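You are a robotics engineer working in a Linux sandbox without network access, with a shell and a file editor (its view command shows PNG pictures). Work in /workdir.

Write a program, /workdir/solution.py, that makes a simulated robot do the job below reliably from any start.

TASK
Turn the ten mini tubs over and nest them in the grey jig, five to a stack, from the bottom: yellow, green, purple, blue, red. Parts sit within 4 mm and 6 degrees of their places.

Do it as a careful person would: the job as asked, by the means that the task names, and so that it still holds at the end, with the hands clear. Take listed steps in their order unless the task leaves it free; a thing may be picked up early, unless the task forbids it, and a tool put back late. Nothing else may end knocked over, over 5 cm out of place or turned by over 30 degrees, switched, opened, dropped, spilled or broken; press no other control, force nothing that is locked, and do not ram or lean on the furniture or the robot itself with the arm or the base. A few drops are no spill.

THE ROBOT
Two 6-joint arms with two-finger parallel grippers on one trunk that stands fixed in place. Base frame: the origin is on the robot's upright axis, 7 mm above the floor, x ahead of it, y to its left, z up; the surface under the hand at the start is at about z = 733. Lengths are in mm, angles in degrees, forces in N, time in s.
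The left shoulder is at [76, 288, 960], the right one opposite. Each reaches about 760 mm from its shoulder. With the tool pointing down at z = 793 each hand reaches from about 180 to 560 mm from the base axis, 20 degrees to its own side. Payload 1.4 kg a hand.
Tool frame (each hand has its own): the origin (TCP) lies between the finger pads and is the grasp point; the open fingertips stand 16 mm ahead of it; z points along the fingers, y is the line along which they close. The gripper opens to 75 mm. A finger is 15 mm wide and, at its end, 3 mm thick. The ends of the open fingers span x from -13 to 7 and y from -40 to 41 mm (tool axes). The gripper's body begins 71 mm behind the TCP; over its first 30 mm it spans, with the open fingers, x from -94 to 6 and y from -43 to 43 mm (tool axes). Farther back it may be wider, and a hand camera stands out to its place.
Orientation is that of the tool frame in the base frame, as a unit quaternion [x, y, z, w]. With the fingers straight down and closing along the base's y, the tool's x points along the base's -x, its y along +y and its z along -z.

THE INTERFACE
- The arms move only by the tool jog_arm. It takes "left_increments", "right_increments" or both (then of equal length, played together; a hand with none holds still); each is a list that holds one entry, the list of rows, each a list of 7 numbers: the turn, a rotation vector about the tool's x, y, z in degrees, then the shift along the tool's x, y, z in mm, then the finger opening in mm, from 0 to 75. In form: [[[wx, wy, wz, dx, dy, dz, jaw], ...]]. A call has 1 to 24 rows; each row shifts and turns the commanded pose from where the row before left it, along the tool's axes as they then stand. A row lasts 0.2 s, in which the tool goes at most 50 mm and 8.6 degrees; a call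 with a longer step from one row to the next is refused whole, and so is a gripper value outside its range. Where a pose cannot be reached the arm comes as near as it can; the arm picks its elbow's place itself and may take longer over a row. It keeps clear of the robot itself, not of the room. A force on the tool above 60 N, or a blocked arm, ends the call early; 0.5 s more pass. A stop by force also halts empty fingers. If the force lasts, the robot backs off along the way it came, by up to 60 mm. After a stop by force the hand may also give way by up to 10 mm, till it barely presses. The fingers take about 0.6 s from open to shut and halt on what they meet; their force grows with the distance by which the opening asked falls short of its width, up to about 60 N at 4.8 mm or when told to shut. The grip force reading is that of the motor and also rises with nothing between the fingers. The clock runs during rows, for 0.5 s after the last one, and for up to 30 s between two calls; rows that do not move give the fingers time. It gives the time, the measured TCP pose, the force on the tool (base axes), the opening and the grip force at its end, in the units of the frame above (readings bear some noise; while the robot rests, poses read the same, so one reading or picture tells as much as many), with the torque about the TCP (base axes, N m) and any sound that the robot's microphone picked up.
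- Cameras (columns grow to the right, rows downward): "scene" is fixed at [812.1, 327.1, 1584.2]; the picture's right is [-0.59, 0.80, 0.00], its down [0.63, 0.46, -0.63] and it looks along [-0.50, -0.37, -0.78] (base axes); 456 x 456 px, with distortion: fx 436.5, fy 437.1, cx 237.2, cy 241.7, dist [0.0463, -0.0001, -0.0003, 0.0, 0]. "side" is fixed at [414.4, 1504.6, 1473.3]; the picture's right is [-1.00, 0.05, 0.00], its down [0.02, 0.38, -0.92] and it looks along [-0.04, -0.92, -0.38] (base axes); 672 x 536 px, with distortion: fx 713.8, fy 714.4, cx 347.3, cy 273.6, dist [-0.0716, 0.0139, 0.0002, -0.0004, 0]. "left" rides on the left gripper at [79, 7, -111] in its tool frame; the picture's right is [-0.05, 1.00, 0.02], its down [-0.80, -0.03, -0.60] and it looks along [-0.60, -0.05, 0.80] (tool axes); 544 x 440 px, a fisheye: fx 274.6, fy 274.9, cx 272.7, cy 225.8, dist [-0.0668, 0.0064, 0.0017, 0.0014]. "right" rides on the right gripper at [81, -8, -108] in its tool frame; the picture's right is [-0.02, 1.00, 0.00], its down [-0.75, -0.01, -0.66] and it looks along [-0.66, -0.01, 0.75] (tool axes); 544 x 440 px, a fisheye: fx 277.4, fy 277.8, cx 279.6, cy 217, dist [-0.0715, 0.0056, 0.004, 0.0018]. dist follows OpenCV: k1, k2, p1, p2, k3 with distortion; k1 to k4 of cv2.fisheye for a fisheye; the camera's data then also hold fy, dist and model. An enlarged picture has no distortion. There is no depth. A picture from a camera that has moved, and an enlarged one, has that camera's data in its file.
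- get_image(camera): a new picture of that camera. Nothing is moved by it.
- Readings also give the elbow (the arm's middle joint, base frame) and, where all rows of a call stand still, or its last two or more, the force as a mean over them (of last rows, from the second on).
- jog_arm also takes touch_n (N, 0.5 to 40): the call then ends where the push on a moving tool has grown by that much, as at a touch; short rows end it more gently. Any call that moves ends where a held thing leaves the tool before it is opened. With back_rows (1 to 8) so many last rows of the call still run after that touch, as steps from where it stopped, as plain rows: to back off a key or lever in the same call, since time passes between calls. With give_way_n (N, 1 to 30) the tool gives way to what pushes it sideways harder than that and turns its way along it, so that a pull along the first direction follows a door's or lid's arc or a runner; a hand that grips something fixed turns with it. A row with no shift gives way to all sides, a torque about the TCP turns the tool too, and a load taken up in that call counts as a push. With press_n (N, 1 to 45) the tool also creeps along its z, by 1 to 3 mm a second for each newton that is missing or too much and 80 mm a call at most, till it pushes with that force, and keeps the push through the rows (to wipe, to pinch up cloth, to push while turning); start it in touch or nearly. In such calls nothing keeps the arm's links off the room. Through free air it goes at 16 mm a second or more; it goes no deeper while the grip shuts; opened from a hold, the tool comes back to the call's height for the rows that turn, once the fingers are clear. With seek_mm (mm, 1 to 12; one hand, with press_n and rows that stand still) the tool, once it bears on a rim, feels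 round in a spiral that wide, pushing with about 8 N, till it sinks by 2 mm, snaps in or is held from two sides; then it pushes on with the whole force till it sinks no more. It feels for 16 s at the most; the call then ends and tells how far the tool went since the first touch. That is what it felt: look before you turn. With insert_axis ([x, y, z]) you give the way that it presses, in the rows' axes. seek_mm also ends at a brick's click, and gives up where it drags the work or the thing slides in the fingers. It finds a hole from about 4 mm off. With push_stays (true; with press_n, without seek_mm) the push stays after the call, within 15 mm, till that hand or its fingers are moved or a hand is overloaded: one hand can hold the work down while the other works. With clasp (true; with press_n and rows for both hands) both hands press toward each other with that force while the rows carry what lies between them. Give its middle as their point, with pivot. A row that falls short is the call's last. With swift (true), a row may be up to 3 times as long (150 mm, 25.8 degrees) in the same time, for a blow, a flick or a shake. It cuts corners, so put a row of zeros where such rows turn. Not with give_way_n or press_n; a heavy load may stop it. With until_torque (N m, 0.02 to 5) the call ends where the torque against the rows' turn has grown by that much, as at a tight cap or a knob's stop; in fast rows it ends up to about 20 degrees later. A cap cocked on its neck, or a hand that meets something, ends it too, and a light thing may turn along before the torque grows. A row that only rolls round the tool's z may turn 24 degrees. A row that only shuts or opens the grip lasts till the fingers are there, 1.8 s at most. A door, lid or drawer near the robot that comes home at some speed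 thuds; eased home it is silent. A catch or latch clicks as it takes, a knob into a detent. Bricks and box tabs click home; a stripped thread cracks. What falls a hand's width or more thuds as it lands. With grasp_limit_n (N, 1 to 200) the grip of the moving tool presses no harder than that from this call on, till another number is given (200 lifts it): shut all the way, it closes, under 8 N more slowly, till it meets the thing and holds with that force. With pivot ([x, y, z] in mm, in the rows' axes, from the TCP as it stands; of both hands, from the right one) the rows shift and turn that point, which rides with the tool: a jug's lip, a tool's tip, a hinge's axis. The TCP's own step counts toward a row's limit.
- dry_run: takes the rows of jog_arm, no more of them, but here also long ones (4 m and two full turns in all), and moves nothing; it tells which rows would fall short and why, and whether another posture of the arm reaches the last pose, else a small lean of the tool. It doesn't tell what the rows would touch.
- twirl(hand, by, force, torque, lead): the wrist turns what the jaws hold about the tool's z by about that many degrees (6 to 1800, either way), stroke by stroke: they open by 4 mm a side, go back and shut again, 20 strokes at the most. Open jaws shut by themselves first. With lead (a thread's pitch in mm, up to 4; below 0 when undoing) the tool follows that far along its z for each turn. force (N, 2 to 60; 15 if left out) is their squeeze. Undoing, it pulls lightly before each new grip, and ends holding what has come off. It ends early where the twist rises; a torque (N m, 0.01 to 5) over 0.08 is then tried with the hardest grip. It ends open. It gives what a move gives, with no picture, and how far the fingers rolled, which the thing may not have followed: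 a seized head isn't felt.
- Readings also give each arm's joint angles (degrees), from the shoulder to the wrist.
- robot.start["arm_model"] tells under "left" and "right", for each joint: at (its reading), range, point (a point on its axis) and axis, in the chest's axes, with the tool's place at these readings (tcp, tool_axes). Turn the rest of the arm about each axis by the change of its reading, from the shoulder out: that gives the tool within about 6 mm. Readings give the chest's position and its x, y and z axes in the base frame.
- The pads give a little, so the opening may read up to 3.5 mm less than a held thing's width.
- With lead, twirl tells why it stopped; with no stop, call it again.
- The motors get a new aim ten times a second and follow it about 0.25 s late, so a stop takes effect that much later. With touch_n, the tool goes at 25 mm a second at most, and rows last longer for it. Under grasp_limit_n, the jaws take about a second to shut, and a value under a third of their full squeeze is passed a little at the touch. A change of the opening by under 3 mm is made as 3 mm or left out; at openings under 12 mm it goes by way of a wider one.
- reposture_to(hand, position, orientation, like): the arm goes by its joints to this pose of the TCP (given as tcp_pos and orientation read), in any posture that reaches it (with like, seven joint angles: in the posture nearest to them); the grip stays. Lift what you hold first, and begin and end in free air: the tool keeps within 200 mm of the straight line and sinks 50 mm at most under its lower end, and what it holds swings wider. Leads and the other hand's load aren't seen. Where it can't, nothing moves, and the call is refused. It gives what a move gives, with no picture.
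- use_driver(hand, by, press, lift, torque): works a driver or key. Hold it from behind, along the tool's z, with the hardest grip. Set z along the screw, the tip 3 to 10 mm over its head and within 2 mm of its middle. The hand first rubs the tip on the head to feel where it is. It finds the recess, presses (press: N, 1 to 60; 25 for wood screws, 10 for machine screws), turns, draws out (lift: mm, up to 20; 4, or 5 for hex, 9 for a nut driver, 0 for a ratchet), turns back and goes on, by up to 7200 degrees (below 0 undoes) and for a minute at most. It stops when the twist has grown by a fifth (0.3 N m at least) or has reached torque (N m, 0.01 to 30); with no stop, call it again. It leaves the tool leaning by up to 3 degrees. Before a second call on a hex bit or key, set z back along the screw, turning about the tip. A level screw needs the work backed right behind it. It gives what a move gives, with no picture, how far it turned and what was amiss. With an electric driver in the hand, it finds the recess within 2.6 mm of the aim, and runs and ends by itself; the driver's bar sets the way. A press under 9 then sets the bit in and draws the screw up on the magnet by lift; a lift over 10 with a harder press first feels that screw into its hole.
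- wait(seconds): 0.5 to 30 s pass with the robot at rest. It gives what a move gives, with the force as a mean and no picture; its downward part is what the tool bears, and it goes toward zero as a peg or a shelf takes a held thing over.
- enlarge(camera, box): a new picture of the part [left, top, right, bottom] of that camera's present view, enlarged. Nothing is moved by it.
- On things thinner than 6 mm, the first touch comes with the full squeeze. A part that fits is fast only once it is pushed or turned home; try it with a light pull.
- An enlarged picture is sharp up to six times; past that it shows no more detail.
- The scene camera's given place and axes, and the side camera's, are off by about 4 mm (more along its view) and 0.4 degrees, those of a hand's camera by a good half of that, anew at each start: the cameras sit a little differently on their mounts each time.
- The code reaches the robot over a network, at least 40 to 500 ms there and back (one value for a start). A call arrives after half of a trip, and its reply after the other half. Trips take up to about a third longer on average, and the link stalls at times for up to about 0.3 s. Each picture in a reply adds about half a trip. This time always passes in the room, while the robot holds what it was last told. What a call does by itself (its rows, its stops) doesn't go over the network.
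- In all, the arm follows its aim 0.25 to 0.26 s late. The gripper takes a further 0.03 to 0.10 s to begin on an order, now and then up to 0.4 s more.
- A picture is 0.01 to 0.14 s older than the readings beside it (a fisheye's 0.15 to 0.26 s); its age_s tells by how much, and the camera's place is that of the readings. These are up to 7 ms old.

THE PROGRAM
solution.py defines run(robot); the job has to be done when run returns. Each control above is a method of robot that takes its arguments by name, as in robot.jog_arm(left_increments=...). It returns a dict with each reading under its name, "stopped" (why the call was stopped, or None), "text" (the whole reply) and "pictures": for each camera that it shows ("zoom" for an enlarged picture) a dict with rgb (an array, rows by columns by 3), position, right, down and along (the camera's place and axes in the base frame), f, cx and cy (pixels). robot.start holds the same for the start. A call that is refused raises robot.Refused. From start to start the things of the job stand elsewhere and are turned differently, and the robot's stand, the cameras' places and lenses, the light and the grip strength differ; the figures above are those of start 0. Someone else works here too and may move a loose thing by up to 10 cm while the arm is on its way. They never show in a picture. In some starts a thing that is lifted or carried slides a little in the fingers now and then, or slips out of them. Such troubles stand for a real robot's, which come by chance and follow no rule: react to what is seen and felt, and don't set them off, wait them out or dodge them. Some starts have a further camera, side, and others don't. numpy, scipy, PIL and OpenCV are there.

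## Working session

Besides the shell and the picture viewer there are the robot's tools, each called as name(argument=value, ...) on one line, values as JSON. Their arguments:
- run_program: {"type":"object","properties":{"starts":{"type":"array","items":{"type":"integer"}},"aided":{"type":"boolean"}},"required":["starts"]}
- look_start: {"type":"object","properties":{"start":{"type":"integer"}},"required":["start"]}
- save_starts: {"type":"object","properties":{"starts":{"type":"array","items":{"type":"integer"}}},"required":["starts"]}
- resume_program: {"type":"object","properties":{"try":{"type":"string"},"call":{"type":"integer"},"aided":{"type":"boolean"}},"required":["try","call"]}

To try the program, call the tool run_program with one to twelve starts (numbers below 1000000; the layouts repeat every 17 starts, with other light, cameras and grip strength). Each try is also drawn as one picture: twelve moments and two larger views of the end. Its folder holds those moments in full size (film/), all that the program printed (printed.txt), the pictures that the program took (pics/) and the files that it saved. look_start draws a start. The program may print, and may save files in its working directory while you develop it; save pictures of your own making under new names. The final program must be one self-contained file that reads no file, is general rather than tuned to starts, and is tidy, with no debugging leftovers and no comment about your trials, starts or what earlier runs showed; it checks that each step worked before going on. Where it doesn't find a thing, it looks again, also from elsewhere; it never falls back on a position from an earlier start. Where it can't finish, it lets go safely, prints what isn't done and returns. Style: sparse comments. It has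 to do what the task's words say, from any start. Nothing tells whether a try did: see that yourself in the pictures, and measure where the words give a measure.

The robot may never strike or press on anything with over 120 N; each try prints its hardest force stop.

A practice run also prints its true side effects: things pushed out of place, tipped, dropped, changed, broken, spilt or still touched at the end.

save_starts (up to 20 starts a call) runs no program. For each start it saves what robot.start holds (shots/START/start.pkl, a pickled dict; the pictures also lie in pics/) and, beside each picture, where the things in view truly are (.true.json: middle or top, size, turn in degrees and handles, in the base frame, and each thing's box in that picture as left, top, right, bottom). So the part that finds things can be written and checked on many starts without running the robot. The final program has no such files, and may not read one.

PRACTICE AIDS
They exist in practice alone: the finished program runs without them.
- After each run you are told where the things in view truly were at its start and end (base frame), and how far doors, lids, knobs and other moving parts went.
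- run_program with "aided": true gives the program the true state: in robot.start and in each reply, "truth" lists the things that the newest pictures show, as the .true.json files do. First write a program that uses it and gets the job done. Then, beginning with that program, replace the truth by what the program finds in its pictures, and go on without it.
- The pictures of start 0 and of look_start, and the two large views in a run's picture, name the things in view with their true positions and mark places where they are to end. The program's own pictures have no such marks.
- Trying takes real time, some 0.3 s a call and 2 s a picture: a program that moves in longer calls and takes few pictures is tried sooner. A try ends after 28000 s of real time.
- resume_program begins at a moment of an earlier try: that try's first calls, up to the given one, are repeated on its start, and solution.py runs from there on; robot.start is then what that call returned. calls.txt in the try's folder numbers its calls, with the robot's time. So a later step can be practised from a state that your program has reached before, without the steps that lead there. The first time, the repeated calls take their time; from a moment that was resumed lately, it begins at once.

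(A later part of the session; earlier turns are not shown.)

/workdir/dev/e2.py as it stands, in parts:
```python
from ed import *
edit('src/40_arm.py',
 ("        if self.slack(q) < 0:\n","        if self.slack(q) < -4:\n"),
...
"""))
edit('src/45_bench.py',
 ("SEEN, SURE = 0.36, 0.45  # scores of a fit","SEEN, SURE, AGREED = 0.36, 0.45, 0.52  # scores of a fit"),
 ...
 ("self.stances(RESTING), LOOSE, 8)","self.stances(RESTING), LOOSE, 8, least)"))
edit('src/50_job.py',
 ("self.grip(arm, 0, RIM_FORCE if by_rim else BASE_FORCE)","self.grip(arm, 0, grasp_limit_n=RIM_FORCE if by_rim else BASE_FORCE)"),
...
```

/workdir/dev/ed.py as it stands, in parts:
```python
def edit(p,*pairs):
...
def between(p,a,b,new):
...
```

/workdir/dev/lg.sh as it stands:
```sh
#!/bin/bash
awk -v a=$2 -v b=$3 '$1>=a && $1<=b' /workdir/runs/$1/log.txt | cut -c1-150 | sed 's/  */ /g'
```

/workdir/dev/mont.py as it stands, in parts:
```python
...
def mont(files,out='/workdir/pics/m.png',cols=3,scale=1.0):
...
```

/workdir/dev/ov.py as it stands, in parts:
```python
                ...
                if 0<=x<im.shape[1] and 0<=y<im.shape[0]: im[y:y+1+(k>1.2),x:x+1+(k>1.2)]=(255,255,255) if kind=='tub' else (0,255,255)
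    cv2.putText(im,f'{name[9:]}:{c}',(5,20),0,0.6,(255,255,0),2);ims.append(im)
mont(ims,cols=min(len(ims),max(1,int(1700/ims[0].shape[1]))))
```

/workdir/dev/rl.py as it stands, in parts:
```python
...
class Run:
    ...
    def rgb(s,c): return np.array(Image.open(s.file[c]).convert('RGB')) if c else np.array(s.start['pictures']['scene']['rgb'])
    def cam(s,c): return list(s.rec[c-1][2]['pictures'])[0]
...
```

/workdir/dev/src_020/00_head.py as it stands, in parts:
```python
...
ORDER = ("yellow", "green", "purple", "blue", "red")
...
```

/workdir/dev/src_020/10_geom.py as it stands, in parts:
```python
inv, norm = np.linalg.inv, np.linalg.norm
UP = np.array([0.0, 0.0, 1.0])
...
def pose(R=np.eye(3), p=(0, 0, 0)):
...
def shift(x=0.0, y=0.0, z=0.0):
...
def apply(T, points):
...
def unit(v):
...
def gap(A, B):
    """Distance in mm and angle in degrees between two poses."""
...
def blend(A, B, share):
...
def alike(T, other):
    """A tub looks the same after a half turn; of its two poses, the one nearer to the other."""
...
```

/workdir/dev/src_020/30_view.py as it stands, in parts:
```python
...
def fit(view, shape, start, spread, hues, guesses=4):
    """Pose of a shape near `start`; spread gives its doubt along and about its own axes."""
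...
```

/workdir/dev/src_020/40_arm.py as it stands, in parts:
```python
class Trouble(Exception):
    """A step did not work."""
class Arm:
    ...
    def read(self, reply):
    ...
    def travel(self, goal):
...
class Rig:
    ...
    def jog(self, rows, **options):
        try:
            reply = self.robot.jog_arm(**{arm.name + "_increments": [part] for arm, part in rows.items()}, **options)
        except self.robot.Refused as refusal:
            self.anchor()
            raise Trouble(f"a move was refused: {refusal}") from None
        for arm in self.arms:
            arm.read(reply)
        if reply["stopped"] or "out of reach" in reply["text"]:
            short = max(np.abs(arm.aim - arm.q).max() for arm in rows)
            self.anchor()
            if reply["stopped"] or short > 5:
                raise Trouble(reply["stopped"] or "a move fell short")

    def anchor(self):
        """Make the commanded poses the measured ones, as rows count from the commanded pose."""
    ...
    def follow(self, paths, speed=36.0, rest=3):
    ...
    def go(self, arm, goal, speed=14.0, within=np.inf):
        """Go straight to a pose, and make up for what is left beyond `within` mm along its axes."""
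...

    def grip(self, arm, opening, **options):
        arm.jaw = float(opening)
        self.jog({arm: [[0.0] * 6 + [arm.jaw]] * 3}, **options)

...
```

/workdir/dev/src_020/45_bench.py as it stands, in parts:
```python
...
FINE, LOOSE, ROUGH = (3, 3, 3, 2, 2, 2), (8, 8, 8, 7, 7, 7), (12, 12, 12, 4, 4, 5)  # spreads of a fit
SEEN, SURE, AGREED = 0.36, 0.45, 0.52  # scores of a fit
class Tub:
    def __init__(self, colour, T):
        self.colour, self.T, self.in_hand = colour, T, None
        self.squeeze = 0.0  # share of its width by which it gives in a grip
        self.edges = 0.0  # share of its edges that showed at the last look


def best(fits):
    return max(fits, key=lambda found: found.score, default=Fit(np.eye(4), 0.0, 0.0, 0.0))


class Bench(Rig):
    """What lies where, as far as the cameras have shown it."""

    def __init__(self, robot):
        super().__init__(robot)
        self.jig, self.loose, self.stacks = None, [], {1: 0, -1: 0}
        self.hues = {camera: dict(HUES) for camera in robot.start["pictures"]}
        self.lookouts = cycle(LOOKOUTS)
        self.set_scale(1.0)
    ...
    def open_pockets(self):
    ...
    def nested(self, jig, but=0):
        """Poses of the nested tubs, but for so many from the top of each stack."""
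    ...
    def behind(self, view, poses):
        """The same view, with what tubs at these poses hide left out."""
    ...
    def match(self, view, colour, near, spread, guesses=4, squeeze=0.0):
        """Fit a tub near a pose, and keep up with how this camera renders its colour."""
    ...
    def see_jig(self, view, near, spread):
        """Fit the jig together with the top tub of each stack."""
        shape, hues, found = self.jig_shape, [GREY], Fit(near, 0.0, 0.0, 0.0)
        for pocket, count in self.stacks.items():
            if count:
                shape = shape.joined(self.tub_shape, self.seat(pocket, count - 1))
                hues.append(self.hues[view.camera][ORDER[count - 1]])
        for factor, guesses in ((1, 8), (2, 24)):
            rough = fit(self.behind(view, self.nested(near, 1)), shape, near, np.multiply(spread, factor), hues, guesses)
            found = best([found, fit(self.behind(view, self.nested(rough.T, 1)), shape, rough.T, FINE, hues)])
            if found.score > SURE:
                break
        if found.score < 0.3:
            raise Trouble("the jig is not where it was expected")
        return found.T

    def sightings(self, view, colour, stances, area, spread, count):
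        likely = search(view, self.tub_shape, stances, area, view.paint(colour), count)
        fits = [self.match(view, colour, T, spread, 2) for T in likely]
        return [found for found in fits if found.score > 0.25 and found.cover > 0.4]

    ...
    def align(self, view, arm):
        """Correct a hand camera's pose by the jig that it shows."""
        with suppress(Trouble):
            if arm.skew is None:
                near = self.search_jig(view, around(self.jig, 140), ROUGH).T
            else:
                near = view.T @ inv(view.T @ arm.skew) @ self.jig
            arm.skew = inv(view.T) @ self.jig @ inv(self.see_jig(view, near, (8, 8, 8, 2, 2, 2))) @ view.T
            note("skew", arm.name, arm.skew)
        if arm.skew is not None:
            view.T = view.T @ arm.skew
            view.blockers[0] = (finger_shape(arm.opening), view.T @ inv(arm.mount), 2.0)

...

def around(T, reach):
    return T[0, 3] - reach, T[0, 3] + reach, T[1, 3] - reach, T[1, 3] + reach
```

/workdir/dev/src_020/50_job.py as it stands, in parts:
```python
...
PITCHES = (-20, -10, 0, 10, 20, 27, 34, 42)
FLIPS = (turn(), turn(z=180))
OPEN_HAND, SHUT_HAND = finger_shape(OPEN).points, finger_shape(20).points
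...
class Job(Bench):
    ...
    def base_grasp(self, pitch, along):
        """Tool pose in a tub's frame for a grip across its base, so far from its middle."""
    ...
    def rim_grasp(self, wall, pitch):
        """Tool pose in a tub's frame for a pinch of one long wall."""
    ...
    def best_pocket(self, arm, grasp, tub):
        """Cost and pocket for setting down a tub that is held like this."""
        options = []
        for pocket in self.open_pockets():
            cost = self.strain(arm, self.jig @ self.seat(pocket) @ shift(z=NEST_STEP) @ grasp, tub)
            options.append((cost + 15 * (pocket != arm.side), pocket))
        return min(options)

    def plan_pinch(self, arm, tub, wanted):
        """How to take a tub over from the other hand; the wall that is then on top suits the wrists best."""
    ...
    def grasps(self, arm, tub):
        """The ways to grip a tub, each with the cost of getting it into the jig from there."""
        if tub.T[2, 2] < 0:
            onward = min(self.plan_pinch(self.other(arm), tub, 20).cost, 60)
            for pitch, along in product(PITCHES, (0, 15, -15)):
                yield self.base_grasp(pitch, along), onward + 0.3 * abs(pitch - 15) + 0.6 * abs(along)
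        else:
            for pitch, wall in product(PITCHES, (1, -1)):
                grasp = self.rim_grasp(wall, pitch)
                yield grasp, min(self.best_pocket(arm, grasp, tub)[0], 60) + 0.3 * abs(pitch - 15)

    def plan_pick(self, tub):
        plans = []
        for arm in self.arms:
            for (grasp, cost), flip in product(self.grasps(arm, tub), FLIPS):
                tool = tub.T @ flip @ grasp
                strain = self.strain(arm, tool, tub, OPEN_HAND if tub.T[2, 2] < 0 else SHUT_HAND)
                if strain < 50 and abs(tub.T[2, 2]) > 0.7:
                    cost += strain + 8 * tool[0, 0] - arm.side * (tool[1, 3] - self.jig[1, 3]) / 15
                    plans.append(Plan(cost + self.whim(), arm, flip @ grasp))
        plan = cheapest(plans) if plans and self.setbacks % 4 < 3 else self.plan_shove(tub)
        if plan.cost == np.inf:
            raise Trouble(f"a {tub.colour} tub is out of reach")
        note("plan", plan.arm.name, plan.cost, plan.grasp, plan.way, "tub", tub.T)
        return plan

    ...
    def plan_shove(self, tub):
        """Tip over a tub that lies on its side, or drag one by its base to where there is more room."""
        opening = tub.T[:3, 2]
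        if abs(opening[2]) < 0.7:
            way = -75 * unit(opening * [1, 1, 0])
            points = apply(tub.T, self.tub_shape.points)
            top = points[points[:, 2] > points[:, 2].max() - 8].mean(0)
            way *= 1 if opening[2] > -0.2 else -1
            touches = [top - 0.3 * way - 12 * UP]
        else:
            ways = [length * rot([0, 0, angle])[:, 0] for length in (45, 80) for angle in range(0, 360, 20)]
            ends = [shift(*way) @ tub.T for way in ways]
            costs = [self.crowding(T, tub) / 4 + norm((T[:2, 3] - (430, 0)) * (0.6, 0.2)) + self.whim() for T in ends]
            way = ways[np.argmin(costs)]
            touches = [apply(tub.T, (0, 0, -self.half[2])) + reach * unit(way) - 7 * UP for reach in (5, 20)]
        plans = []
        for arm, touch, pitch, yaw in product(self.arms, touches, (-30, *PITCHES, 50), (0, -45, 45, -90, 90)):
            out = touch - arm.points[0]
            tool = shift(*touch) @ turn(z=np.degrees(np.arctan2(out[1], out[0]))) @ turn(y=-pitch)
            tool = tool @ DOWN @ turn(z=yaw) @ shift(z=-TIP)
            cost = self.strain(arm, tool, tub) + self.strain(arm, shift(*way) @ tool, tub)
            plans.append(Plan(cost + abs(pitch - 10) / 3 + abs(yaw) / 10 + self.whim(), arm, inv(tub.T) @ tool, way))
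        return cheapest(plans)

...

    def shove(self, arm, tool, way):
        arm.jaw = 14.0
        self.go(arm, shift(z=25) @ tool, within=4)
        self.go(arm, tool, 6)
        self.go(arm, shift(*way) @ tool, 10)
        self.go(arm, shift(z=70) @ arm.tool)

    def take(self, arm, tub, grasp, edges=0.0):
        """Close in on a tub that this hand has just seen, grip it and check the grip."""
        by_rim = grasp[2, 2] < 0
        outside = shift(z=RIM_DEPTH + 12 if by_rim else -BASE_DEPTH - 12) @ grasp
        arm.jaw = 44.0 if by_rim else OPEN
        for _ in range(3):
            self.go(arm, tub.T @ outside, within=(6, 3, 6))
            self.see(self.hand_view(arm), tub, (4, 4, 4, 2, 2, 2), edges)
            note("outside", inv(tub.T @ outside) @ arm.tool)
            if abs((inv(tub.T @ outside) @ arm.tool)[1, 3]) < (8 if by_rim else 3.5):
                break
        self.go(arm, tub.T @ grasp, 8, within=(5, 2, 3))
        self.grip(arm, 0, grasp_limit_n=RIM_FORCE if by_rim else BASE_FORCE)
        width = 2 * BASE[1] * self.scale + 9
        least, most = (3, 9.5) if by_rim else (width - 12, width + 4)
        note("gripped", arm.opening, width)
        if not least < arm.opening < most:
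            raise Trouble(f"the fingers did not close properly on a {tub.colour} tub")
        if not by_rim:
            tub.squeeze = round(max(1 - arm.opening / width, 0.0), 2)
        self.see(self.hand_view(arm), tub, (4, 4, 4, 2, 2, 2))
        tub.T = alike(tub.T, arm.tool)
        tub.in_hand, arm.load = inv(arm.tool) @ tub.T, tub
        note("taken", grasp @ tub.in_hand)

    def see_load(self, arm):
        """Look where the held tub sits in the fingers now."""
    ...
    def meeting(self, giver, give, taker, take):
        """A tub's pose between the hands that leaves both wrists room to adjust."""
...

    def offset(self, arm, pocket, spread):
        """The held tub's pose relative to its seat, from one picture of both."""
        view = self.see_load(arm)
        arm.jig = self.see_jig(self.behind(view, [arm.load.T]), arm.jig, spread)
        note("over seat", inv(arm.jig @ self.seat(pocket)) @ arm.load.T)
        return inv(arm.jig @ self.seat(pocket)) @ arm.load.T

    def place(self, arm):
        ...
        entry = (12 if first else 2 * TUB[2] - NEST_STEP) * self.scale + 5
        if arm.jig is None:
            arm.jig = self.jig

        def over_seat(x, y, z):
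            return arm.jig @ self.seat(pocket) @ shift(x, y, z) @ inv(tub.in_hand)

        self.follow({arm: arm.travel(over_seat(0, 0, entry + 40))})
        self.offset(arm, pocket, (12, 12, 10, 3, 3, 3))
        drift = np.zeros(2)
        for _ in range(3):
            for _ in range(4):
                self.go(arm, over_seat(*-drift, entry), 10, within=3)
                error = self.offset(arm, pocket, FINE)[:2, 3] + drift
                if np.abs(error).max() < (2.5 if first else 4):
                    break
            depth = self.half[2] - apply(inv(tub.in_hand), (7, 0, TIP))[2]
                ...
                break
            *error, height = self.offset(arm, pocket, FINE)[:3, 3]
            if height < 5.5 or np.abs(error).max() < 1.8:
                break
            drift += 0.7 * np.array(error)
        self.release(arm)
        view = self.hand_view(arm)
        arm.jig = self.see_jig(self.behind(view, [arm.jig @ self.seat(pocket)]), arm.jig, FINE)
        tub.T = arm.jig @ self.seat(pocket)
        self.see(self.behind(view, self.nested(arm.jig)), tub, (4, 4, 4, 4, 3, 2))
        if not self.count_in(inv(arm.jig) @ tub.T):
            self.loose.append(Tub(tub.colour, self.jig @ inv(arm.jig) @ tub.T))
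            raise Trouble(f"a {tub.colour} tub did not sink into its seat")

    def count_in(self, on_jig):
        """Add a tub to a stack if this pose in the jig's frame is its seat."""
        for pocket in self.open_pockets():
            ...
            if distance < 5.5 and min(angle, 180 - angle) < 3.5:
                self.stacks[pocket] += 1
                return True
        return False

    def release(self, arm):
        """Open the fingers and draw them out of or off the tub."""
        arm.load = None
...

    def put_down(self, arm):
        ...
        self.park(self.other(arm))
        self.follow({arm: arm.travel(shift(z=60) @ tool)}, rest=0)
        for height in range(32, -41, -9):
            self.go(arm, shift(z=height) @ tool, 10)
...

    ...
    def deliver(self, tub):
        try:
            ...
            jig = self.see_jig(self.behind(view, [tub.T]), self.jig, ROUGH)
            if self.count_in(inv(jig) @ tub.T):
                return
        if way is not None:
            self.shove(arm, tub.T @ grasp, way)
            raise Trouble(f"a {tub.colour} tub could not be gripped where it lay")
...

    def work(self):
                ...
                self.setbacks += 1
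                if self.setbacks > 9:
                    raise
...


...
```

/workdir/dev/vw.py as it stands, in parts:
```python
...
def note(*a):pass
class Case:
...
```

```bash
cd /workdir/dev && cat > e3.py <<'EOF'
from ed import *
between('src/45_bench.py',"        for factor, guesses in ((1, 8), (2, 24)):","    def sightings(",'''        for wide, guesses, trust in ((spread, 8, 1.0), (np.multiply(spread, 2), 24, 0.95)):
            rough = fit(self.behind(view, self.nested(near, 1)), shape, near, wide, hues, guesses)
            fine = fit(self.behind(view, self.nested(rough.T, 1)), shape, rough.T, FINE, hues)
            found = fine if trust * fine.score > found.score else found
            if found.score > SURE:
                break
        if found.score < 0.27:
            raise Trouble("the jig is not where it was expected")
        return found.T

    def check_stacks(self, view, jig, target):
        """Make sure that the top tubs sit in their seats; one that doesn't counts as loose again."""
        view = self.behind(view, self.nested(jig, 1))
        for pocket in (target, -target):
            level = self.stacks[pocket] - 1
            if level < 0:
                continue
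            seat = jig @ self.seat(pocket, level)
            found = self.match(view, ORDER[level], seat, (4, 4, 4, 4, 3, 2), 6)
            note("RESULT" if pocket == target and len(view.blockers) - len(self.nested(jig, 1)) == 2 else "top", level, inv(seat) @ found.T)
            if (pocket == target or found.cover > 0.5) and (found.score < 0.3 or not seated(found.T, seat)):
                self.stacks[pocket] = level
                self.loose.append(Tub(ORDER[level], self.jig @ inv(jig) @ found.T))
                raise Trouble(f"a {ORDER[level]} tub does not sit in its seat")

''')
edit('src/45_bench.py',
 ("""            arm.skew = inv(view.T) @ self.jig @ inv(self.see_jig(view, near, (8, 8, 8, 2, 2, 2))) @ view.T
""","""            seen = self.see_jig(view, near, (8, 8, 8, 2, 2, 2))
            arm.skew = inv(view.T) @ self.jig @ inv(seen) @ view.T
            if arm.jig is None:
                arm.jig = pose(seen[:3, :3], blend(seen, self.jig, 0.5)[:3, 3])
"""),
 ("""class Bench(Rig):""",'''def seated(T, seat):
    x, y, z = apply(inv(seat), T[:3, 3])
    return np.hypot(x, y) < 4.5 and -7 < z < 5 and gap(alike(T, seat), seat)[1] < 3.5


def around(T, reach):
    return T[0, 3] - reach, T[0, 3] + reach, T[1, 3] - reach, T[1, 3] + reach


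class Bench(Rig):'''))
s=open('src/45_bench.py').read();i=s.rindex("\n\ndef around");open('src/45_bench.py','w').write(s[:i])
edit('src/40_arm.py',("    def grip(self, arm,",'''    def lower(self, arm, goal, doubt):
        """Go down in steps, from `doubt` mm over a pose to as far under it, till something holds the hand up."""
        for height in range(doubt, -doubt - 1, -8):
            self.go(arm, shift(z=height) @ goal, 10, within=4 if height == doubt else np.inf)
            if height < doubt and arm.tool[2, 3] > goal[2, 3] + height + 5:
                break
        note("landed", height, arm.tool[2, 3] - goal[2, 3])
        return shift(z=height) @ goal

    def grip(self, arm,'''))
between('src/50_job.py',"        tub.T = arm.jig @ self.seat(pocket)\n","    def release(",'''        self.stacks[pocket] += 1
        self.check_stacks(view, arm.jig, pocket)

''')
between('src/50_job.py',"    def shove(","    def take(",'''    def shove(self, arm, tub, grasp, way):
        tool, arm.jaw = tub.T @ grasp, 14.0
        if tub.on_side():
            self.go(arm, shift(z=25) @ tool, within=4)
            self.go(arm, tool, 6)
        else:
            tool = self.lower(arm, tool, 24)
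        self.go(arm, shift(*way) @ tool, 10)
        self.go(arm, shift(z=70) @ arm.tool)

''')
between('src/50_job.py',"        for height in range(32, -41, -9):","        self.anchor()\n        self.loose","        self.lower(arm, tool, 40)\n")
edit('src/50_job.py',
 ("    def offset(self, arm, pocket, spread):","    def offset(self, arm, pocket, spread, check=False):"),
 ("""        view = self.see_load(arm)
        arm.jig = self.see_jig(self.behind(view, [arm.load.T]), arm.jig, spread)
""","""        view = self.behind(self.see_load(arm), [arm.load.T])
        arm.jig = self.see_jig(view, arm.jig, spread)
        if check:
            self.check_stacks(view, arm.jig, pocket)
"""),
 ("(12, 12, 10, 3, 3, 3))","(12, 12, 10, 3, 3, 3), check=True)"),
 ("""            if self.count_in(inv(jig) @ tub.T):
                return
""","""            for pocket in self.open_pockets():
                if seated(tub.T, jig @ self.seat(pocket)):
                    note("RESULT", self.stacks[pocket], inv(jig @ self.seat(pocket)) @ alike(tub.T, jig @ self.seat(pocket)))
                    self.stacks[pocket] += 1
                    return
"""),
 ("self.shove(arm, tub.T @ grasp, way)","self.shove(arm, tub, grasp, way)"),
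 ("reach * unit(way) - 7 * UP for reach","reach * unit(way) for reach"),
 ("        if abs(opening[2]) < 0.7:\n","        if tub.on_side():\n"),
 ("if strain < 50 and abs(tub.T[2, 2]) > 0.7:","if strain < 50 and not tub.on_side():"),
 ("product(PITCHES, (0, 15, -15)):","product((*PITCHES, 48), (0, 15, -15, 36)):"),
 ("self.follow({arm: arm.travel(shift(z=60) @ tool)}, rest=0)","self.follow({arm: arm.travel(shift(z=70) @ tool)}, rest=0)"),
 ("if self.setbacks > 9:","if self.setbacks > PATIENCE:"),
 ("FLIPS = (","PATIENCE = 9  # setbacks in a row\nFLIPS = ("))
edit('src/45_bench.py',("that showed at the last look\n","""that showed at the last look

    def on_side(self):
        return abs(self.T[2, 2]) < 0.7
"""))
EOF
python3 e3.py && echo "PATIENCE = 4" >> x3.py && ./build.sh dev x3.py && cat > t32.py <<'EOF'
from vw import *
import vw
C=Case('019_start25');j=C.j;giver,taker=j.arms[1],j.arms[0]
vw.note=lambda *a:print(a[1].round(1),round(a[2]))
for gp,al,tp in ((48,36,20),(48,0,20),(42,36,20),(-20,36,42),(-20,-15,42),(-20,0,20),(-20,0,10),(0,0,10)):
  for wall in (1,-1):
    print(gp,al,tp,wall,end=' ');j.meeting(giver,j.base_grasp(gp,al),taker,j.rim_grasp(wall,tp))
EOF
python3 t32.py
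```

```text
1312 ../solution.py
unused []
48 36 20 1 [ 0.1 -0.   0.  -0.   0.   0. ] 20
48 36 20 -1 [-0.7 -0.   1.5 -0.5 -1.3 -0.2] 14
48 0 20 1 [0. 0. 0. 0. 0. 0.] 20
48 0 20 -1 [-0.6  0.6  1.3 -1.  -1.1  0.1] 13
42 36 20 1 [0. 0. 0. 0. 0. 0.] 20
42 36 20 -1 [-0.3  0.2  1.5 -0.1 -1.5 -0.2] 13
-20 36 42 1 [-1.  -0.2  0.1  1.6 -0.3  0.1] 18
-20 36 42 -1 [-0.9  0.2  1.7  1.3 -1.1 -0.2] 4
-20 -15 42 1 [-0.6 -0.1  0.3  1.7  0.5 -0.3] 15
-20 -15 42 -1 [ 0.1  0.1  0.9  1.3 -0.3  0.2] -7
-20 0 20 1 [-0.2 -0.   1.   0.5  0.6 -0.8] 8
-20 0 20 -1 [ 1.1  1.9 -0.9  1.2 -0.3 -1.7] -20
-20 0 10 1 [-0.8  0.3  0.1  0.3  0.4 -1.3] 9
-20 0 10 -1 [ 0.5  1.7 -1.4  0.9 -0.1 -1.6] -32
0 0 10 1 [-0.5 -0.   0.3 -0.   0.8 -0.2] 11
0 0 10 -1 [-0.3  1.   2.5  0.4 -0.6 -0.3] -14
```

run_program(starts=[34,36,37,38,40,42,45,48])

```text
start 34: the program ran to its end; ended at 1372 s after 647 calls; force stops 0; side effects: mini purple2 was dropped, not set down; picture: runs/021_start34/film.png
truly, at the start (base frame, mm): 
truly, at the end (base frame, mm): 
Not done: 6 of the ten tubs are not nested (the fingers did not close properly on a purple tub).

start 36: the program ran to its end; ended at 659 s after 273 calls; force stops 0; side effects: mini green1 was dropped, not set down; picture: runs/021_start36/film.png
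truly, at the start (base frame, mm): 
truly, at the end (base frame, mm): 
Not done: 9 of the ten tubs are not nested (a yellow tub does not sit in its seat).

start 37: the program ran to its end; ended at 551 s after 266 calls; force stops 0; side effects: mini green1 was dropped, not set down; picture: runs/021_start37/film.png
truly, at the start (base frame, mm): 
truly, at the end (base frame, mm): 
Not done: 10 of the ten tubs are not nested (a yellow tub does not sit in its seat).

start 38: the program ran to its end; ended at 460 s after 206 calls; force stops 0; side effects: mini green1 was dropped, not set down; picture: runs/021_start38/film.png
truly, at the start (base frame, mm): mini tub middle [459.0, 199.0, 757.0], turned -16.0 degrees; mini tub middle [460.0, -316.0, 757.0], turned -10.0 degrees; mini tub middle [243.0, -46.0, 757.0], turned -87.0 degrees; mini tub middle [255.0, 382.0, 757.0], turned -18.0 degrees; mini tub middle [286.0, 243.0, 757.0], turned 13.0 degrees; mini tub middle [389.0, -176.0, 757.0], turned -1.0 degrees; mini tub middle [241.0, -195.0, 757.0], turned -3.0 degrees; mini tub middle [484.0, 363.0, 757.0], turned -9.0 degrees; mini tub middle [238.0, 105.0, 757.0], turned -95.0 degrees; mini tub middle [285.0, -375.0, 757.0], turned -24.0 degrees; leaflet middle [661.0, -13.0, 873.0], turned -94.0 degrees
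truly, at the end (base frame, mm): 
Not done: 8 of the ten tubs are not nested (a green tub is not where it was seen).

start 40: the program ran to its end; ended at 398 s after 117 calls; force stops 0; side effects: none; picture: runs/021_start40/film.png
truly, at the start (base frame, mm): mini tub middle [437.0, 274.0, 762.0], turned 27.0 degrees; mini tub middle [571.0, -267.0, 762.0], turned 0.0 degrees; mini tub middle [284.0, -69.0, 762.0], turned -76.0 degrees; mini tub middle [224.0, 370.0, 762.0], turned 12.0 degrees; mini tub middle [236.0, 254.0, 762.0], turned 20.0 degrees; mini tub middle [519.0, -141.0, 762.0], turned 16.0 degrees; mini tub middle [329.0, -214.0, 762.0], turned 10.0 degrees; mini tub middle [452.0, 409.0, 762.0], turned 24.0 degrees; mini tub middle [245.0, 101.0, 762.0], turned -60.0 degrees; mini tub middle [359.0, -379.0, 762.0], turned 39.0 degrees
truly, at the end (base frame, mm): 
Not done: 10 of the ten tubs are not nested (a yellow tub could not be gripped where it lay).

start 42: the program ran to its end; ended at 375 s after 141 calls; force stops 0; side effects: none; picture: runs/021_start42/film.png
truly, at the start (base frame, mm): 
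truly, at the end (base frame, mm): 
Not done: 10 of the ten tubs are not nested (a yellow tub does not sit in its seat).

start 45: the program ran to its end; ended at 645 s after 312 calls; force stops 0; side effects: none; picture: runs/021_start45/film.png
truly, at the start (base frame, mm): 
truly, at the end (base frame, mm): 
Not done: 5 of the ten tubs are not nested (something holds the right hand back).

start 48: the program ran to its end; ended at 603 s after 287 calls; force stops 0; side effects: none; picture: runs/021_start48/film.png
truly, at the start (base frame, mm): 
truly, at the end (base frame, mm): 
Not done: 7 of the ten tubs are not nested (a green tub is not where it was seen).
```

```bash
cd /workdir/dev && cat > dr.sh <<'EOF'
#!/bin/bash
for d in /workdir/runs/$1*; do echo; echo "## ${d##*/}"; grep -E "DROP|TROUBLE|RESULT|Error|!! ref" $d/log.txt | grep -v "on purpose" | sed -E 's/ +/ /g; s/ t[0-9]+//; s/RESULT ([0-9]).*/R\1/; s/TROUBLE (a [a-z]+ tub )?//; s/could not be gripped where it lay/shoved/; s/is not where it was /not /; s/does not sit in its seat/unseated/; s/the fingers did not close.*/misgrip/; s/\]\[.*/]/; s/\.[0-9]//g' | awk '{if ($0 ~ /DROP/) printf "\n"; printf "%s;", $0}'; done
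EOF
chmod +x dr.sh; ./dr.sh 021
```

```text
## 021_start34
 38 R0;
 47 DROP yellow base [550 -124 963]; 68 unseated; 85 R0; 90 not expected;109 unseated;126 R0;137 unseated;154 R0;165 unseated;182 R0;194 unseated;211 R0;222 unseated;239 R0;250 unseated;267 R0;278 unseated;295 R0;306 unseated;323 R0;342 R0;352 shoved;
370 DROP green base [276 -144 929];415 R1;
437 DROP green rim [451 -11 974];465 R1;
488 DROP purple rim [451 -47 946];542 the jig not expected;587 shoved;616 the jig not expected;643 misgrip;
## 021_start36

 28 DROP yellow rim [551 -173 897]; 62 R0; 93 R0;
115 DROP green rim [595 -74 974];144 not seen;176 not seen;209 shoved;257 unseated;
## 021_start37

 27 DROP yellow rim [558 -50 840]; 60 R0; 91 R0;
115 DROP green rim [548 91 882];161 a pose is out of the right hand's reach;206 unseated;231 not seen;250 unseated;
## 021_start38

 15 DROP yellow base [515 20 984]; 46 R0;
 57 DROP yellow base [459 -312 937]; 98 R0;110 shoved;
140 DROP green rim [431 2 1020];170 not seen;186 not seen;202 not seen;
## 021_start40

 29 DROP yellow rim [460 35 919]; 52 shoved; 74 shoved; 93 shoved;113 shoved;
## 021_start42
 37 R0;
 58 DROP yellow rim [465 38 932]; 76 shoved; 91 shoved;108 shoved;127 unseated;
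## 021_start45

 15 DROP yellow base [572 17 972]; 45 R0; 59 stopped in row 6 (right hand): the held thing left the tool; the commanded pose is now the measured one;101 R0;133 R1;162 R1;
171 DROP purple base [519 -17 1021];204 R2;
225 DROP purple rim [431 2 1040];243 shoved;258 shoved;273 shoved;297 something holds the right hand back;
## 021_start48

 27 DROP yellow rim [447 -137 865]; 45 shoved; 76 R0;
 97 DROP yellow rim [440 -22 1049];128 R0;161 R1;
182 DROP green rim [476 -45 927];206 not seen;231 shoved;263 shoved;283 not seen;
```

```bash
cd /workdir/dev && cat > dp.py <<'EOF'
# pictures of the first lookout after given calls: dp.py run call [run call ...]
import sys,numpy as np,cv2
from mont import mont
from rl import Run
ims=[]
for a in sys.argv[1:]:
    if 'start' in a: R=Run(a);name=a;continue
    cs=[c for c in R.file if c>int(a)];c0=next(c for c in cs if R.cam(c)=='scene' and c+1 in R.file and c+2 in R.file)
    for c in (c0,c0+1,c0+2):
        im=R.rgb(c);fs=[f for f in R.fits if f['call'] in ((c,) if c>c0 else (0,3)) and f['kind']=='jig']
        x,y=max(fs,key=lambda f:f['score'][0])['px'].mean(0).astype(int) if fs else (270,150)
        r=70 if c==c0 else 100
        im=np.pad(im,((r,r),(r,r),(0,0)))[y:y+2*r,x:x+2*r]
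        im=cv2.resize((255*(im/255)**0.75).astype(np.uint8),(280,280),interpolation=cv2.INTER_CUBIC)
        cv2.putText(im,f'{name[9:]}:{c}',(5,20),0,0.6,(255,255,255),2);ims.append(im)
mont(ims,cols=6)
EOF
python3 dp.py 021_start34 47 488 021_start36 115 021_start37 115 021_start38 140 021_start40 29 021_start42 58 021_start45 225 021_start48 27 182
```

```text
(no output)
```

View /workdir/pics/m.png

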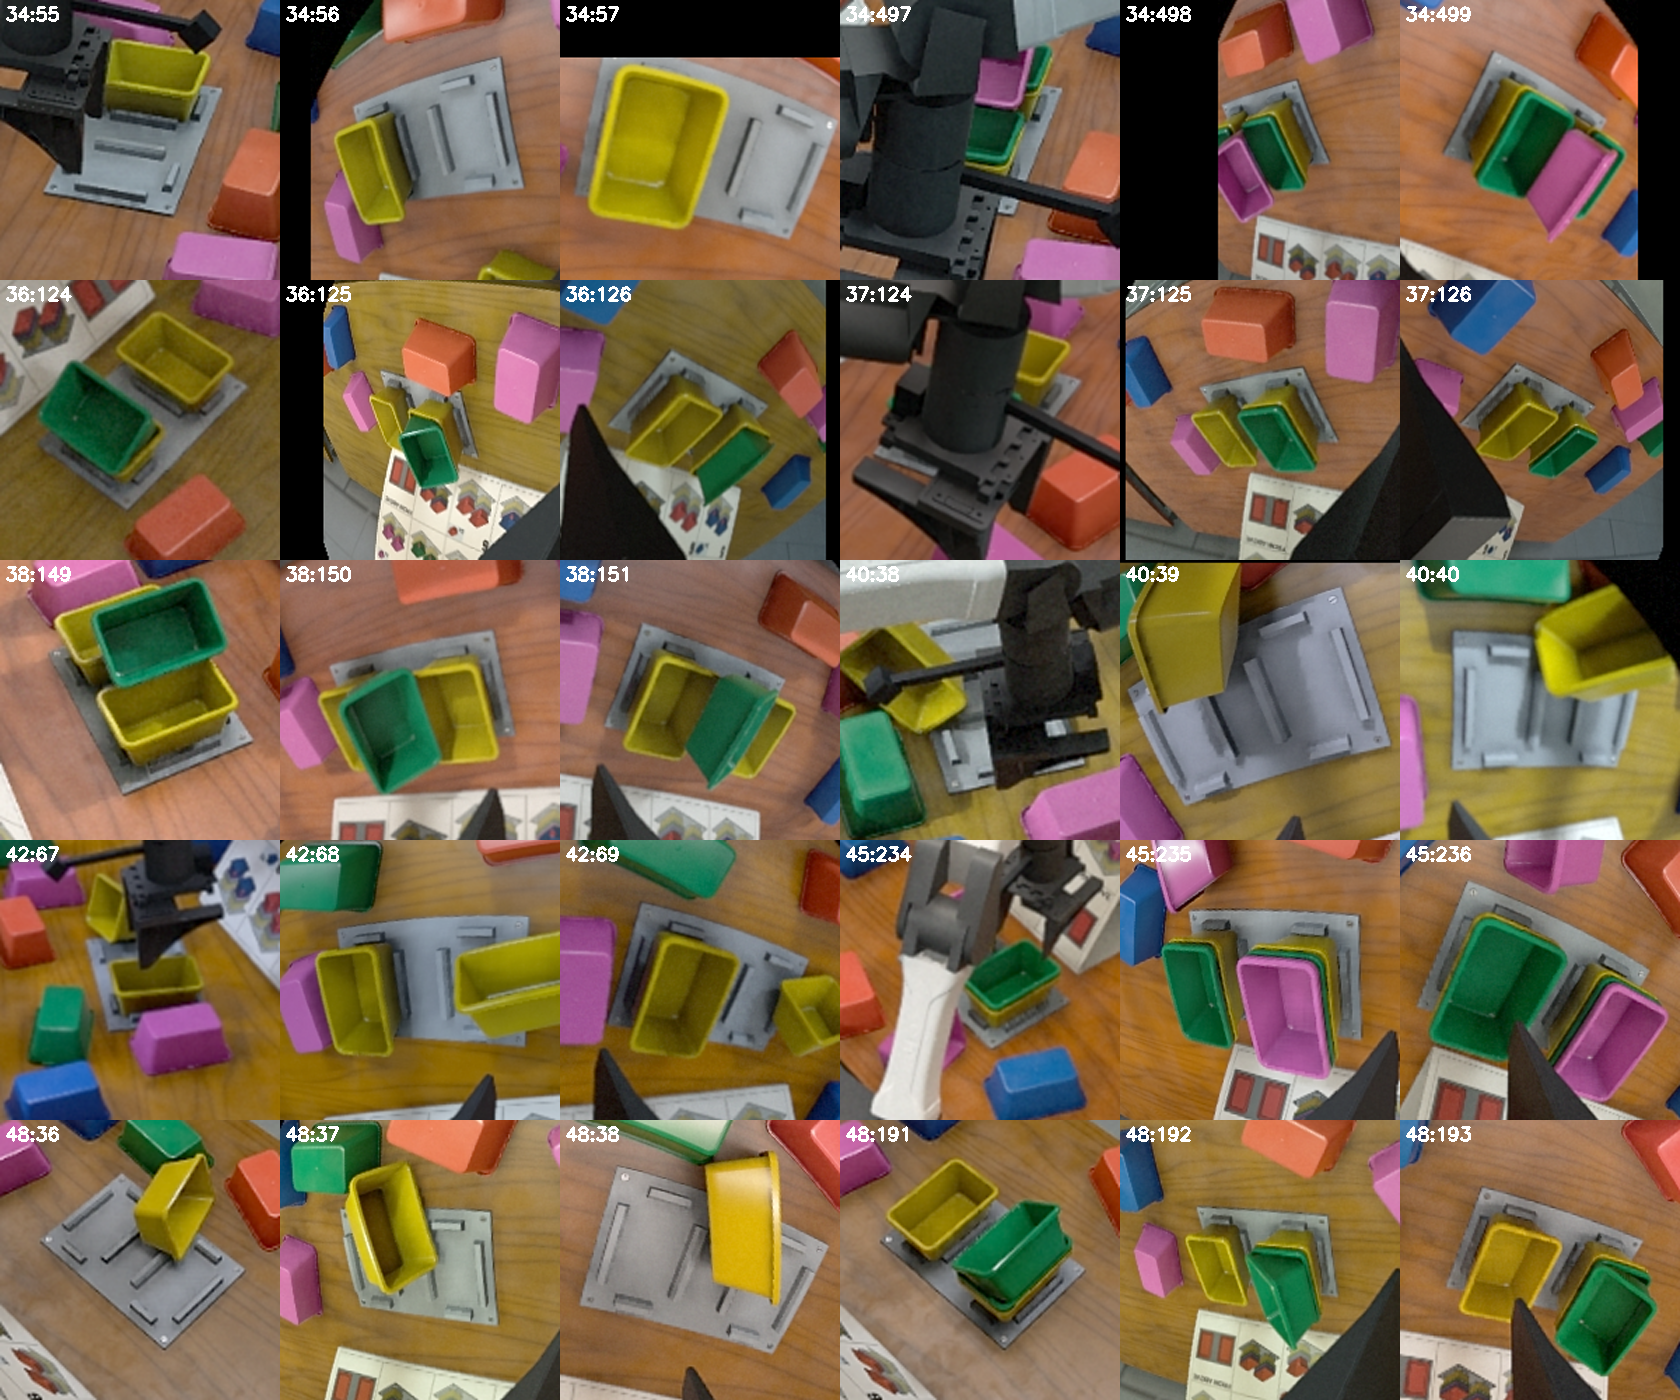

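```bash
cd /workdir/dev && ./lg.sh 021_start34 57 85 | grep -v "align\|skew"; ./lg.sh 021_start34 130 340 | grep "top\|RESULT\|pocket\|landed"; for a in "40 40 113" "42 69 127" "45 236 297"; do set -- $a; echo "# $1"; ./lg.sh 021_start$1 $2 $3 | grep "plan\|TAKEN\|TROUBLE\|landed\|fit approach tub\|searched" | cut -c1-140; done
```

```text
 57 t124 yellow 0.614 [606.5 -26.1 763.7][0.6 -0.3 49.9] TAKEN
 57 t124 yellow 0.41 [355.4 -159.2 814.1][-60.6 65.1 62.7] rejected
 57 t124 plan right 19.63 [-35.2 39.6 21.8][-4.2 152.1 -17.3] None tub [606.5 -26.1 763.7][0.6 -0.3 49.9]
 60 t136 fit approach tub 0.512 0.685 1 [20.0 -9.8 -9.2][-0.2 0.7 0.4]
 62 t139 fit take tub 0.51 0.701 0.922 [0.8 -1.4 3.0][-0.1 -0.6 -0.1]
 62 t139 outside [-3.6 1.1 -1.1][-0.0 -0.0 -0.2]
 64 t146 gripped 6 66.27
 65 t146 fit take tub 0.487 0.748 0.664 [-0.2 2.6 0.7][0.1 -0.3 0.5]
 65 t146 taken [0.2 4.3 3.0][0.7 0.1 -179.5]
 66 t149 pocket right 1 15 [34.9 -35.6 19.1][-162.7 -3.8 38.3]
 68 t154 fit see_load tub 0.565 0.795 0.66 [-0.6 0.5 -0.6][0.1 -0.4 -0.1]
 68 t154 fit offset jig 0.493 0.625 0.713 [3.1 -3.5 1.7][-0.6 -0.7 -0.3]
 68 t154 fit offset jig 0.494 0.626 0.713 [0.0 0.0 0.0][0.0 -0.0 0.0]
 68 t154 fit check_stacks tub 0.52 0.644 0.78 [-3.5 6.7 -3.4][1.5 0.1 -0.7]
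 68 t154 top 0 [-3.5 6.7 -3.4][1.5 0.1 -0.7]
 68 t154 TROUBLE a yellow tub does not sit in its seat
 70 t157 put down 12.51 [456.9 124.0 762.9][-0.5 -1.3 -132.7]
 79 t175 landed -16 -3.939
 83 t181 ===== yellow
 83 t181 plan right -14.67 [22.8 39.9 23.3][166.4 -1.7 -14.6] None tub [384.1 -158.5 764.8][0.0 2.3 171.8]
 85 t186 fit approach tub 0.539 0.648 0.927 [-15.4 -21.5 -1.7][-2.4 -1.0 1.8]
 85 t186 fit deliver jig 0.549 0.696 0.726 [17.8 16.5 -6.9][0.9 1.0 1.2]
 85 t186 fit deliver jig 0.56 0.697 0.726 [0.0 0.0 -0.1][0.0 -0.0 0.0]
 85 t186 RESULT 0 [0.5 1.5 2.4][0.1 0.0 -0.1]
 85 t186 ===== yellow
 85 t186 plan left -18.75 [22.8 -39.9 23.3][-166.4 -1.7 14.6] None tub [459.4 128.6 759.8][1.0 -0.6 -132.7]
135 t290 pocket left 1 0 [24.0 -41.9 23.3][-166.2 -1.2 14.6]
137 t294 top 0 [-1.3 4.8 -1.3][-1.4 0.5 0.9]
147 t312 landed -8 0.518
154 t325 RESULT 0 [1.9 2.8 4.2][1.2 -0.5 0.3]
163 t345 pocket left 1 0 [25.6 -41.3 20.4][-166.5 -1.1 14.4]
165 t349 top 0 [-1.4 4.9 -1.3][-1.5 0.5 0.7]
175 t368 landed -8 0.571
182 t380 RESULT 0 [1.2 2.4 2.6][1.2 0.3 0.1]
192 t402 pocket left 1 0 [24.2 -42.1 23.6][-166.6 -0.8 14.4]
194 t406 top 0 [-1.2 4.6 -1.1][-1.8 0.6 1.0]
204 t425 landed -8 1.172
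211 t438 RESULT 0 [0.8 1.8 2.1][0.5 0.4 -0.1]
220 t457 pocket left 1 0 [24.4 -41.6 21.8][-166.5 -0.8 14.6]
222 t461 top 0 [-1.4 4.8 -1.3][-1.7 0.7 1.0]
232 t480 landed -8 -0.117
239 t493 RESULT 0 [0.7 1.6 1.9][0.2 0.3 0.1]
248 t512 pocket left 1 0 [24.7 -41.7 22.6][-166.3 -0.8 14.5]
250 t516 top 0 [-1.4 5.2 -1.5][-1.3 0.5 1.0]
260 t535 landed -8 0.067
267 t548 RESULT 0 [1.2 3.1 4.6][1.4 -0.7 0.1]
276 t568 pocket left 1 0 [26.3 -41.8 22.9][-166.0 -1.2 14.8]
278 t572 top 0 [-1.6 4.8 -1.4][-1.8 0.7 1.0]
288 t591 landed -8 0.42
295 t604 RESULT 0 [0.8 1.7 2.1][0.3 0.4 -0.1]
304 t623 pocket left 1 0 [24.5 -42.0 24.0][-166.5 -0.9 14.4]
306 t627 top 0 [-1.3 4.5 -1.1][-1.7 0.5 1.1]
316 t646 landed -8 0.471
323 t659 RESULT 0 [0.9 2.3 3.3][0.7 -0.1 0.1]
333 t680 pocket left 1 0 [24.8 -41.7 22.0][-166.6 -0.9 14.5]
335 t684 top 0 [-1.0 1.8 -0.9][0.2 0.4 -0.3]
# 40
 45 t111 yellow 0.5 [604.5 -130.5 799.6][-10.3 63.4 15.2] TAKEN
 45 t111 plan right 9.512 [-61.0 -0.2 38.6][-0.0 73.9 0.7] [-71.4 -22.9 -0.0] tub [604.5 -130.5 799.6][-10.3 63.4 15.2]
 48 t137 fit approach tub 0.541 0.575 0.327 [-1.4 13.4 -26.5][2.4 -4.0 -1.6]
 52 t149 TROUBLE a yellow tub could not be gripped where it lay
 65 t186 yellow 0.496 [604.8 -131.0 799.4][-9.9 63.5 15.9] TAKEN
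 65 t186 plan right 11.23 [-60.2 0.1 36.5][0.5 66.0 0.0] [-71.4 -22.9 -0.0] tub [604.8 -131.0 799.4][-9.9 63.5 15.9]
 68 t217 fit approach tub 0.0963 0.283 0.53 [-6.6 5.9 3.8][-4.1 -2.3 -1.8]
 68 t217 searched 0.373 [721.3 -174.0 775.5][10.1 -122.9 -119.3]
 68 t217 plan right 13.67 [-20.9 -41.8 49.2][3.8 91.9 65.2] [14.0 -73.7 0.0] tub [721.3 -174.0 775.5][-91.4 -7.5 9.4]
 70 t221 fit approach tub 0.337 0.474 0.465 [13.8 -17.4 -24.0][-8.9 -5.5 -2.9]
 70 t221 searched 0.444 [738.6 -195.4 794.1][-100.3 -15.3 11.0]
 74 t234 TROUBLE a yellow tub could not be gripped where it lay
 86 t271 yellow 0.49 [604.5 -130.4 799.8][-10.6 63.4 14.7] TAKEN
 86 t271 plan right 9.097 [-61.0 -0.9 38.6][-0.4 73.9 1.2] [-71.4 -22.9 -0.0] tub [604.5 -130.4 799.8][-10.6 63.4 14.7]
 89 t301 fit approach tub 0.296 0.492 0.385 [-0.4 7.4 -26.8][2.4 -4.0 -0.6]
 93 t314 TROUBLE a yellow tub could not be gripped where it lay
106 t351 yellow 0.497 [604.4 -130.4 799.9][-10.5 63.4 14.8] TAKEN
106 t351 plan right 7.599 [-61.0 -1.0 38.6][-0.4 73.9 1.1] [-71.4 -22.8 -0.0] tub [604.4 -130.4 799.9][-10.5 63.4 14.8]
109 t379 fit approach tub 0.478 0.497 0.371 [-1.0 14.0 -26.3][2.3 -3.8 -1.4]
113 t390 TROUBLE a yellow tub could not be gripped where it lay
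# 42
 69 t146 yellow 0.792 [433.6 170.7 777.5][47.7 -57.7 -57.8] TAKEN
 69 t146 plan left 1.535 [45.7 33.4 49.4][49.8 -120.8 66.5] [74.6 7.9 -0.0] tub [433.6 170.7 777.5][47.7 -57.7 -57.8]
 72 t175 fit approach tub 0.257 0.324 1 [17.8 5.5 -10.8][0.4 -5.6 -3.0]
 72 t175 searched 0.491 [448.9 134.8 792.8][46.3 -63.5 -63.0]
 76 t188 TROUBLE a yellow tub could not be gripped where it lay
 84 t199 yellow 0.656 [513.3 213.4 770.9][38.0 74.1 104.1] TAKEN
 84 t199 plan left 2.028 [-0.6 35.1 43.5][79.2 71.4 -78.9] [-62.2 -41.8 -0.0] tub [513.3 213.4 770.9][38.0 74.1 104.1]
 87 t228 fit approach tub 0.728 0.828 1 [-18.6 6.5 -2.8][-2.4 -3.9 -0.4]
 91 t239 TROUBLE a yellow tub could not be gripped where it lay
 98 t249 yellow 0.64 [486.6 196.9 770.4][12.2 24.3 126.7] TAKEN
 98 t249 plan left -3.619 [0.5 11.7 -14.8][147.6 46.0 -22.8] [-40.0 -69.3 0.0] tub [486.6 196.9 770.4][12.2 24.3 126.7]
101 t277 fit approach tub 0.535 0.678 0.837 [-28.2 13.3 4.9][-3.5 -2.3 -6.2]
106 t286 landed -8 3.439
108 t293 TROUBLE a yellow tub could not be gripped where it lay
116 t304 yellow 0.884 [463.5 153.3 775.0][0.7 -0.7 142.7] TAKEN
116 t304 plan left -23.23 [35.2 -38.2 20.9][-162.7 -4.4 39.1] None tub [463.5 153.3 775.0][0.7 -0.7 142.7]
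119 t337 fit approach tub 0.528 0.72 0.953 [-24.8 25.1 9.2][-4.3 3.5 -6.8]
127 t351 TROUBLE a yellow tub does not sit in its seat
# 45
236 t481 purple 0.688 [292.5 -98.3 771.6][72.9 3.0 3.2] TAKEN
236 t481 plan right -0.695 [-3.6 36.3 49.9][45.8 -133.7 94.0] [-5.5 74.8 -0.0] tub [292.5 -98.3 771.6][72.9 3.0 3.2]
239 t490 fit approach tub 0.521 0.597 1 [16.5 6.6 -7.7][2.9 -2.7 0.7]
243 t502 TROUBLE a purple tub could not be gripped where it lay
251 t513 purple 0.662 [287.6 -26.5 774.4][72.0 7.7 7.7] TAKEN
251 t513 plan right -4.402 [-6.5 36.2 50.2][2.7 140.5 -90.8] [-13.7 73.7 -0.0] tub [287.6 -26.5 774.4][72.0 7.7 7.7]
254 t525 fit approach tub 0.525 0.656 1 [19.6 9.0 -12.0][4.1 -4.2 2.5]
258 t536 TROUBLE a purple tub could not be gripped where it lay
266 t548 purple 0.786 [283.1 41.3 783.5][66.8 -2.0 1.3] TAKEN
266 t548 plan left -8.722 [4.3 35.5 46.3][50.4 110.5 -81.4] [1.2 75.0 -0.0] tub [283.1 41.3 783.5][66.8 -2.0 1.3]
269 t558 fit approach tub 0.676 0.758 1 [15.7 -9.4 8.2][5.3 0.1 -0.2]
273 t570 TROUBLE a purple tub could not be gripped where it lay
281 t580 purple 0.751 [282.8 88.0 763.6][-0.8 -9.7 178.0] TAKEN
281 t580 plan right 40.46 [8.3 40.2 23.7][167.0 0.0 0.0] None tub [282.8 88.0 763.6][-0.8 -9.7 178.0]
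284 t591 fit approach tub 0.6 0.705 0.913 [-6.7 -10.6 14.5][-4.4 -0.3 -1.8]
297 t617 TROUBLE something holds the right hand back
```

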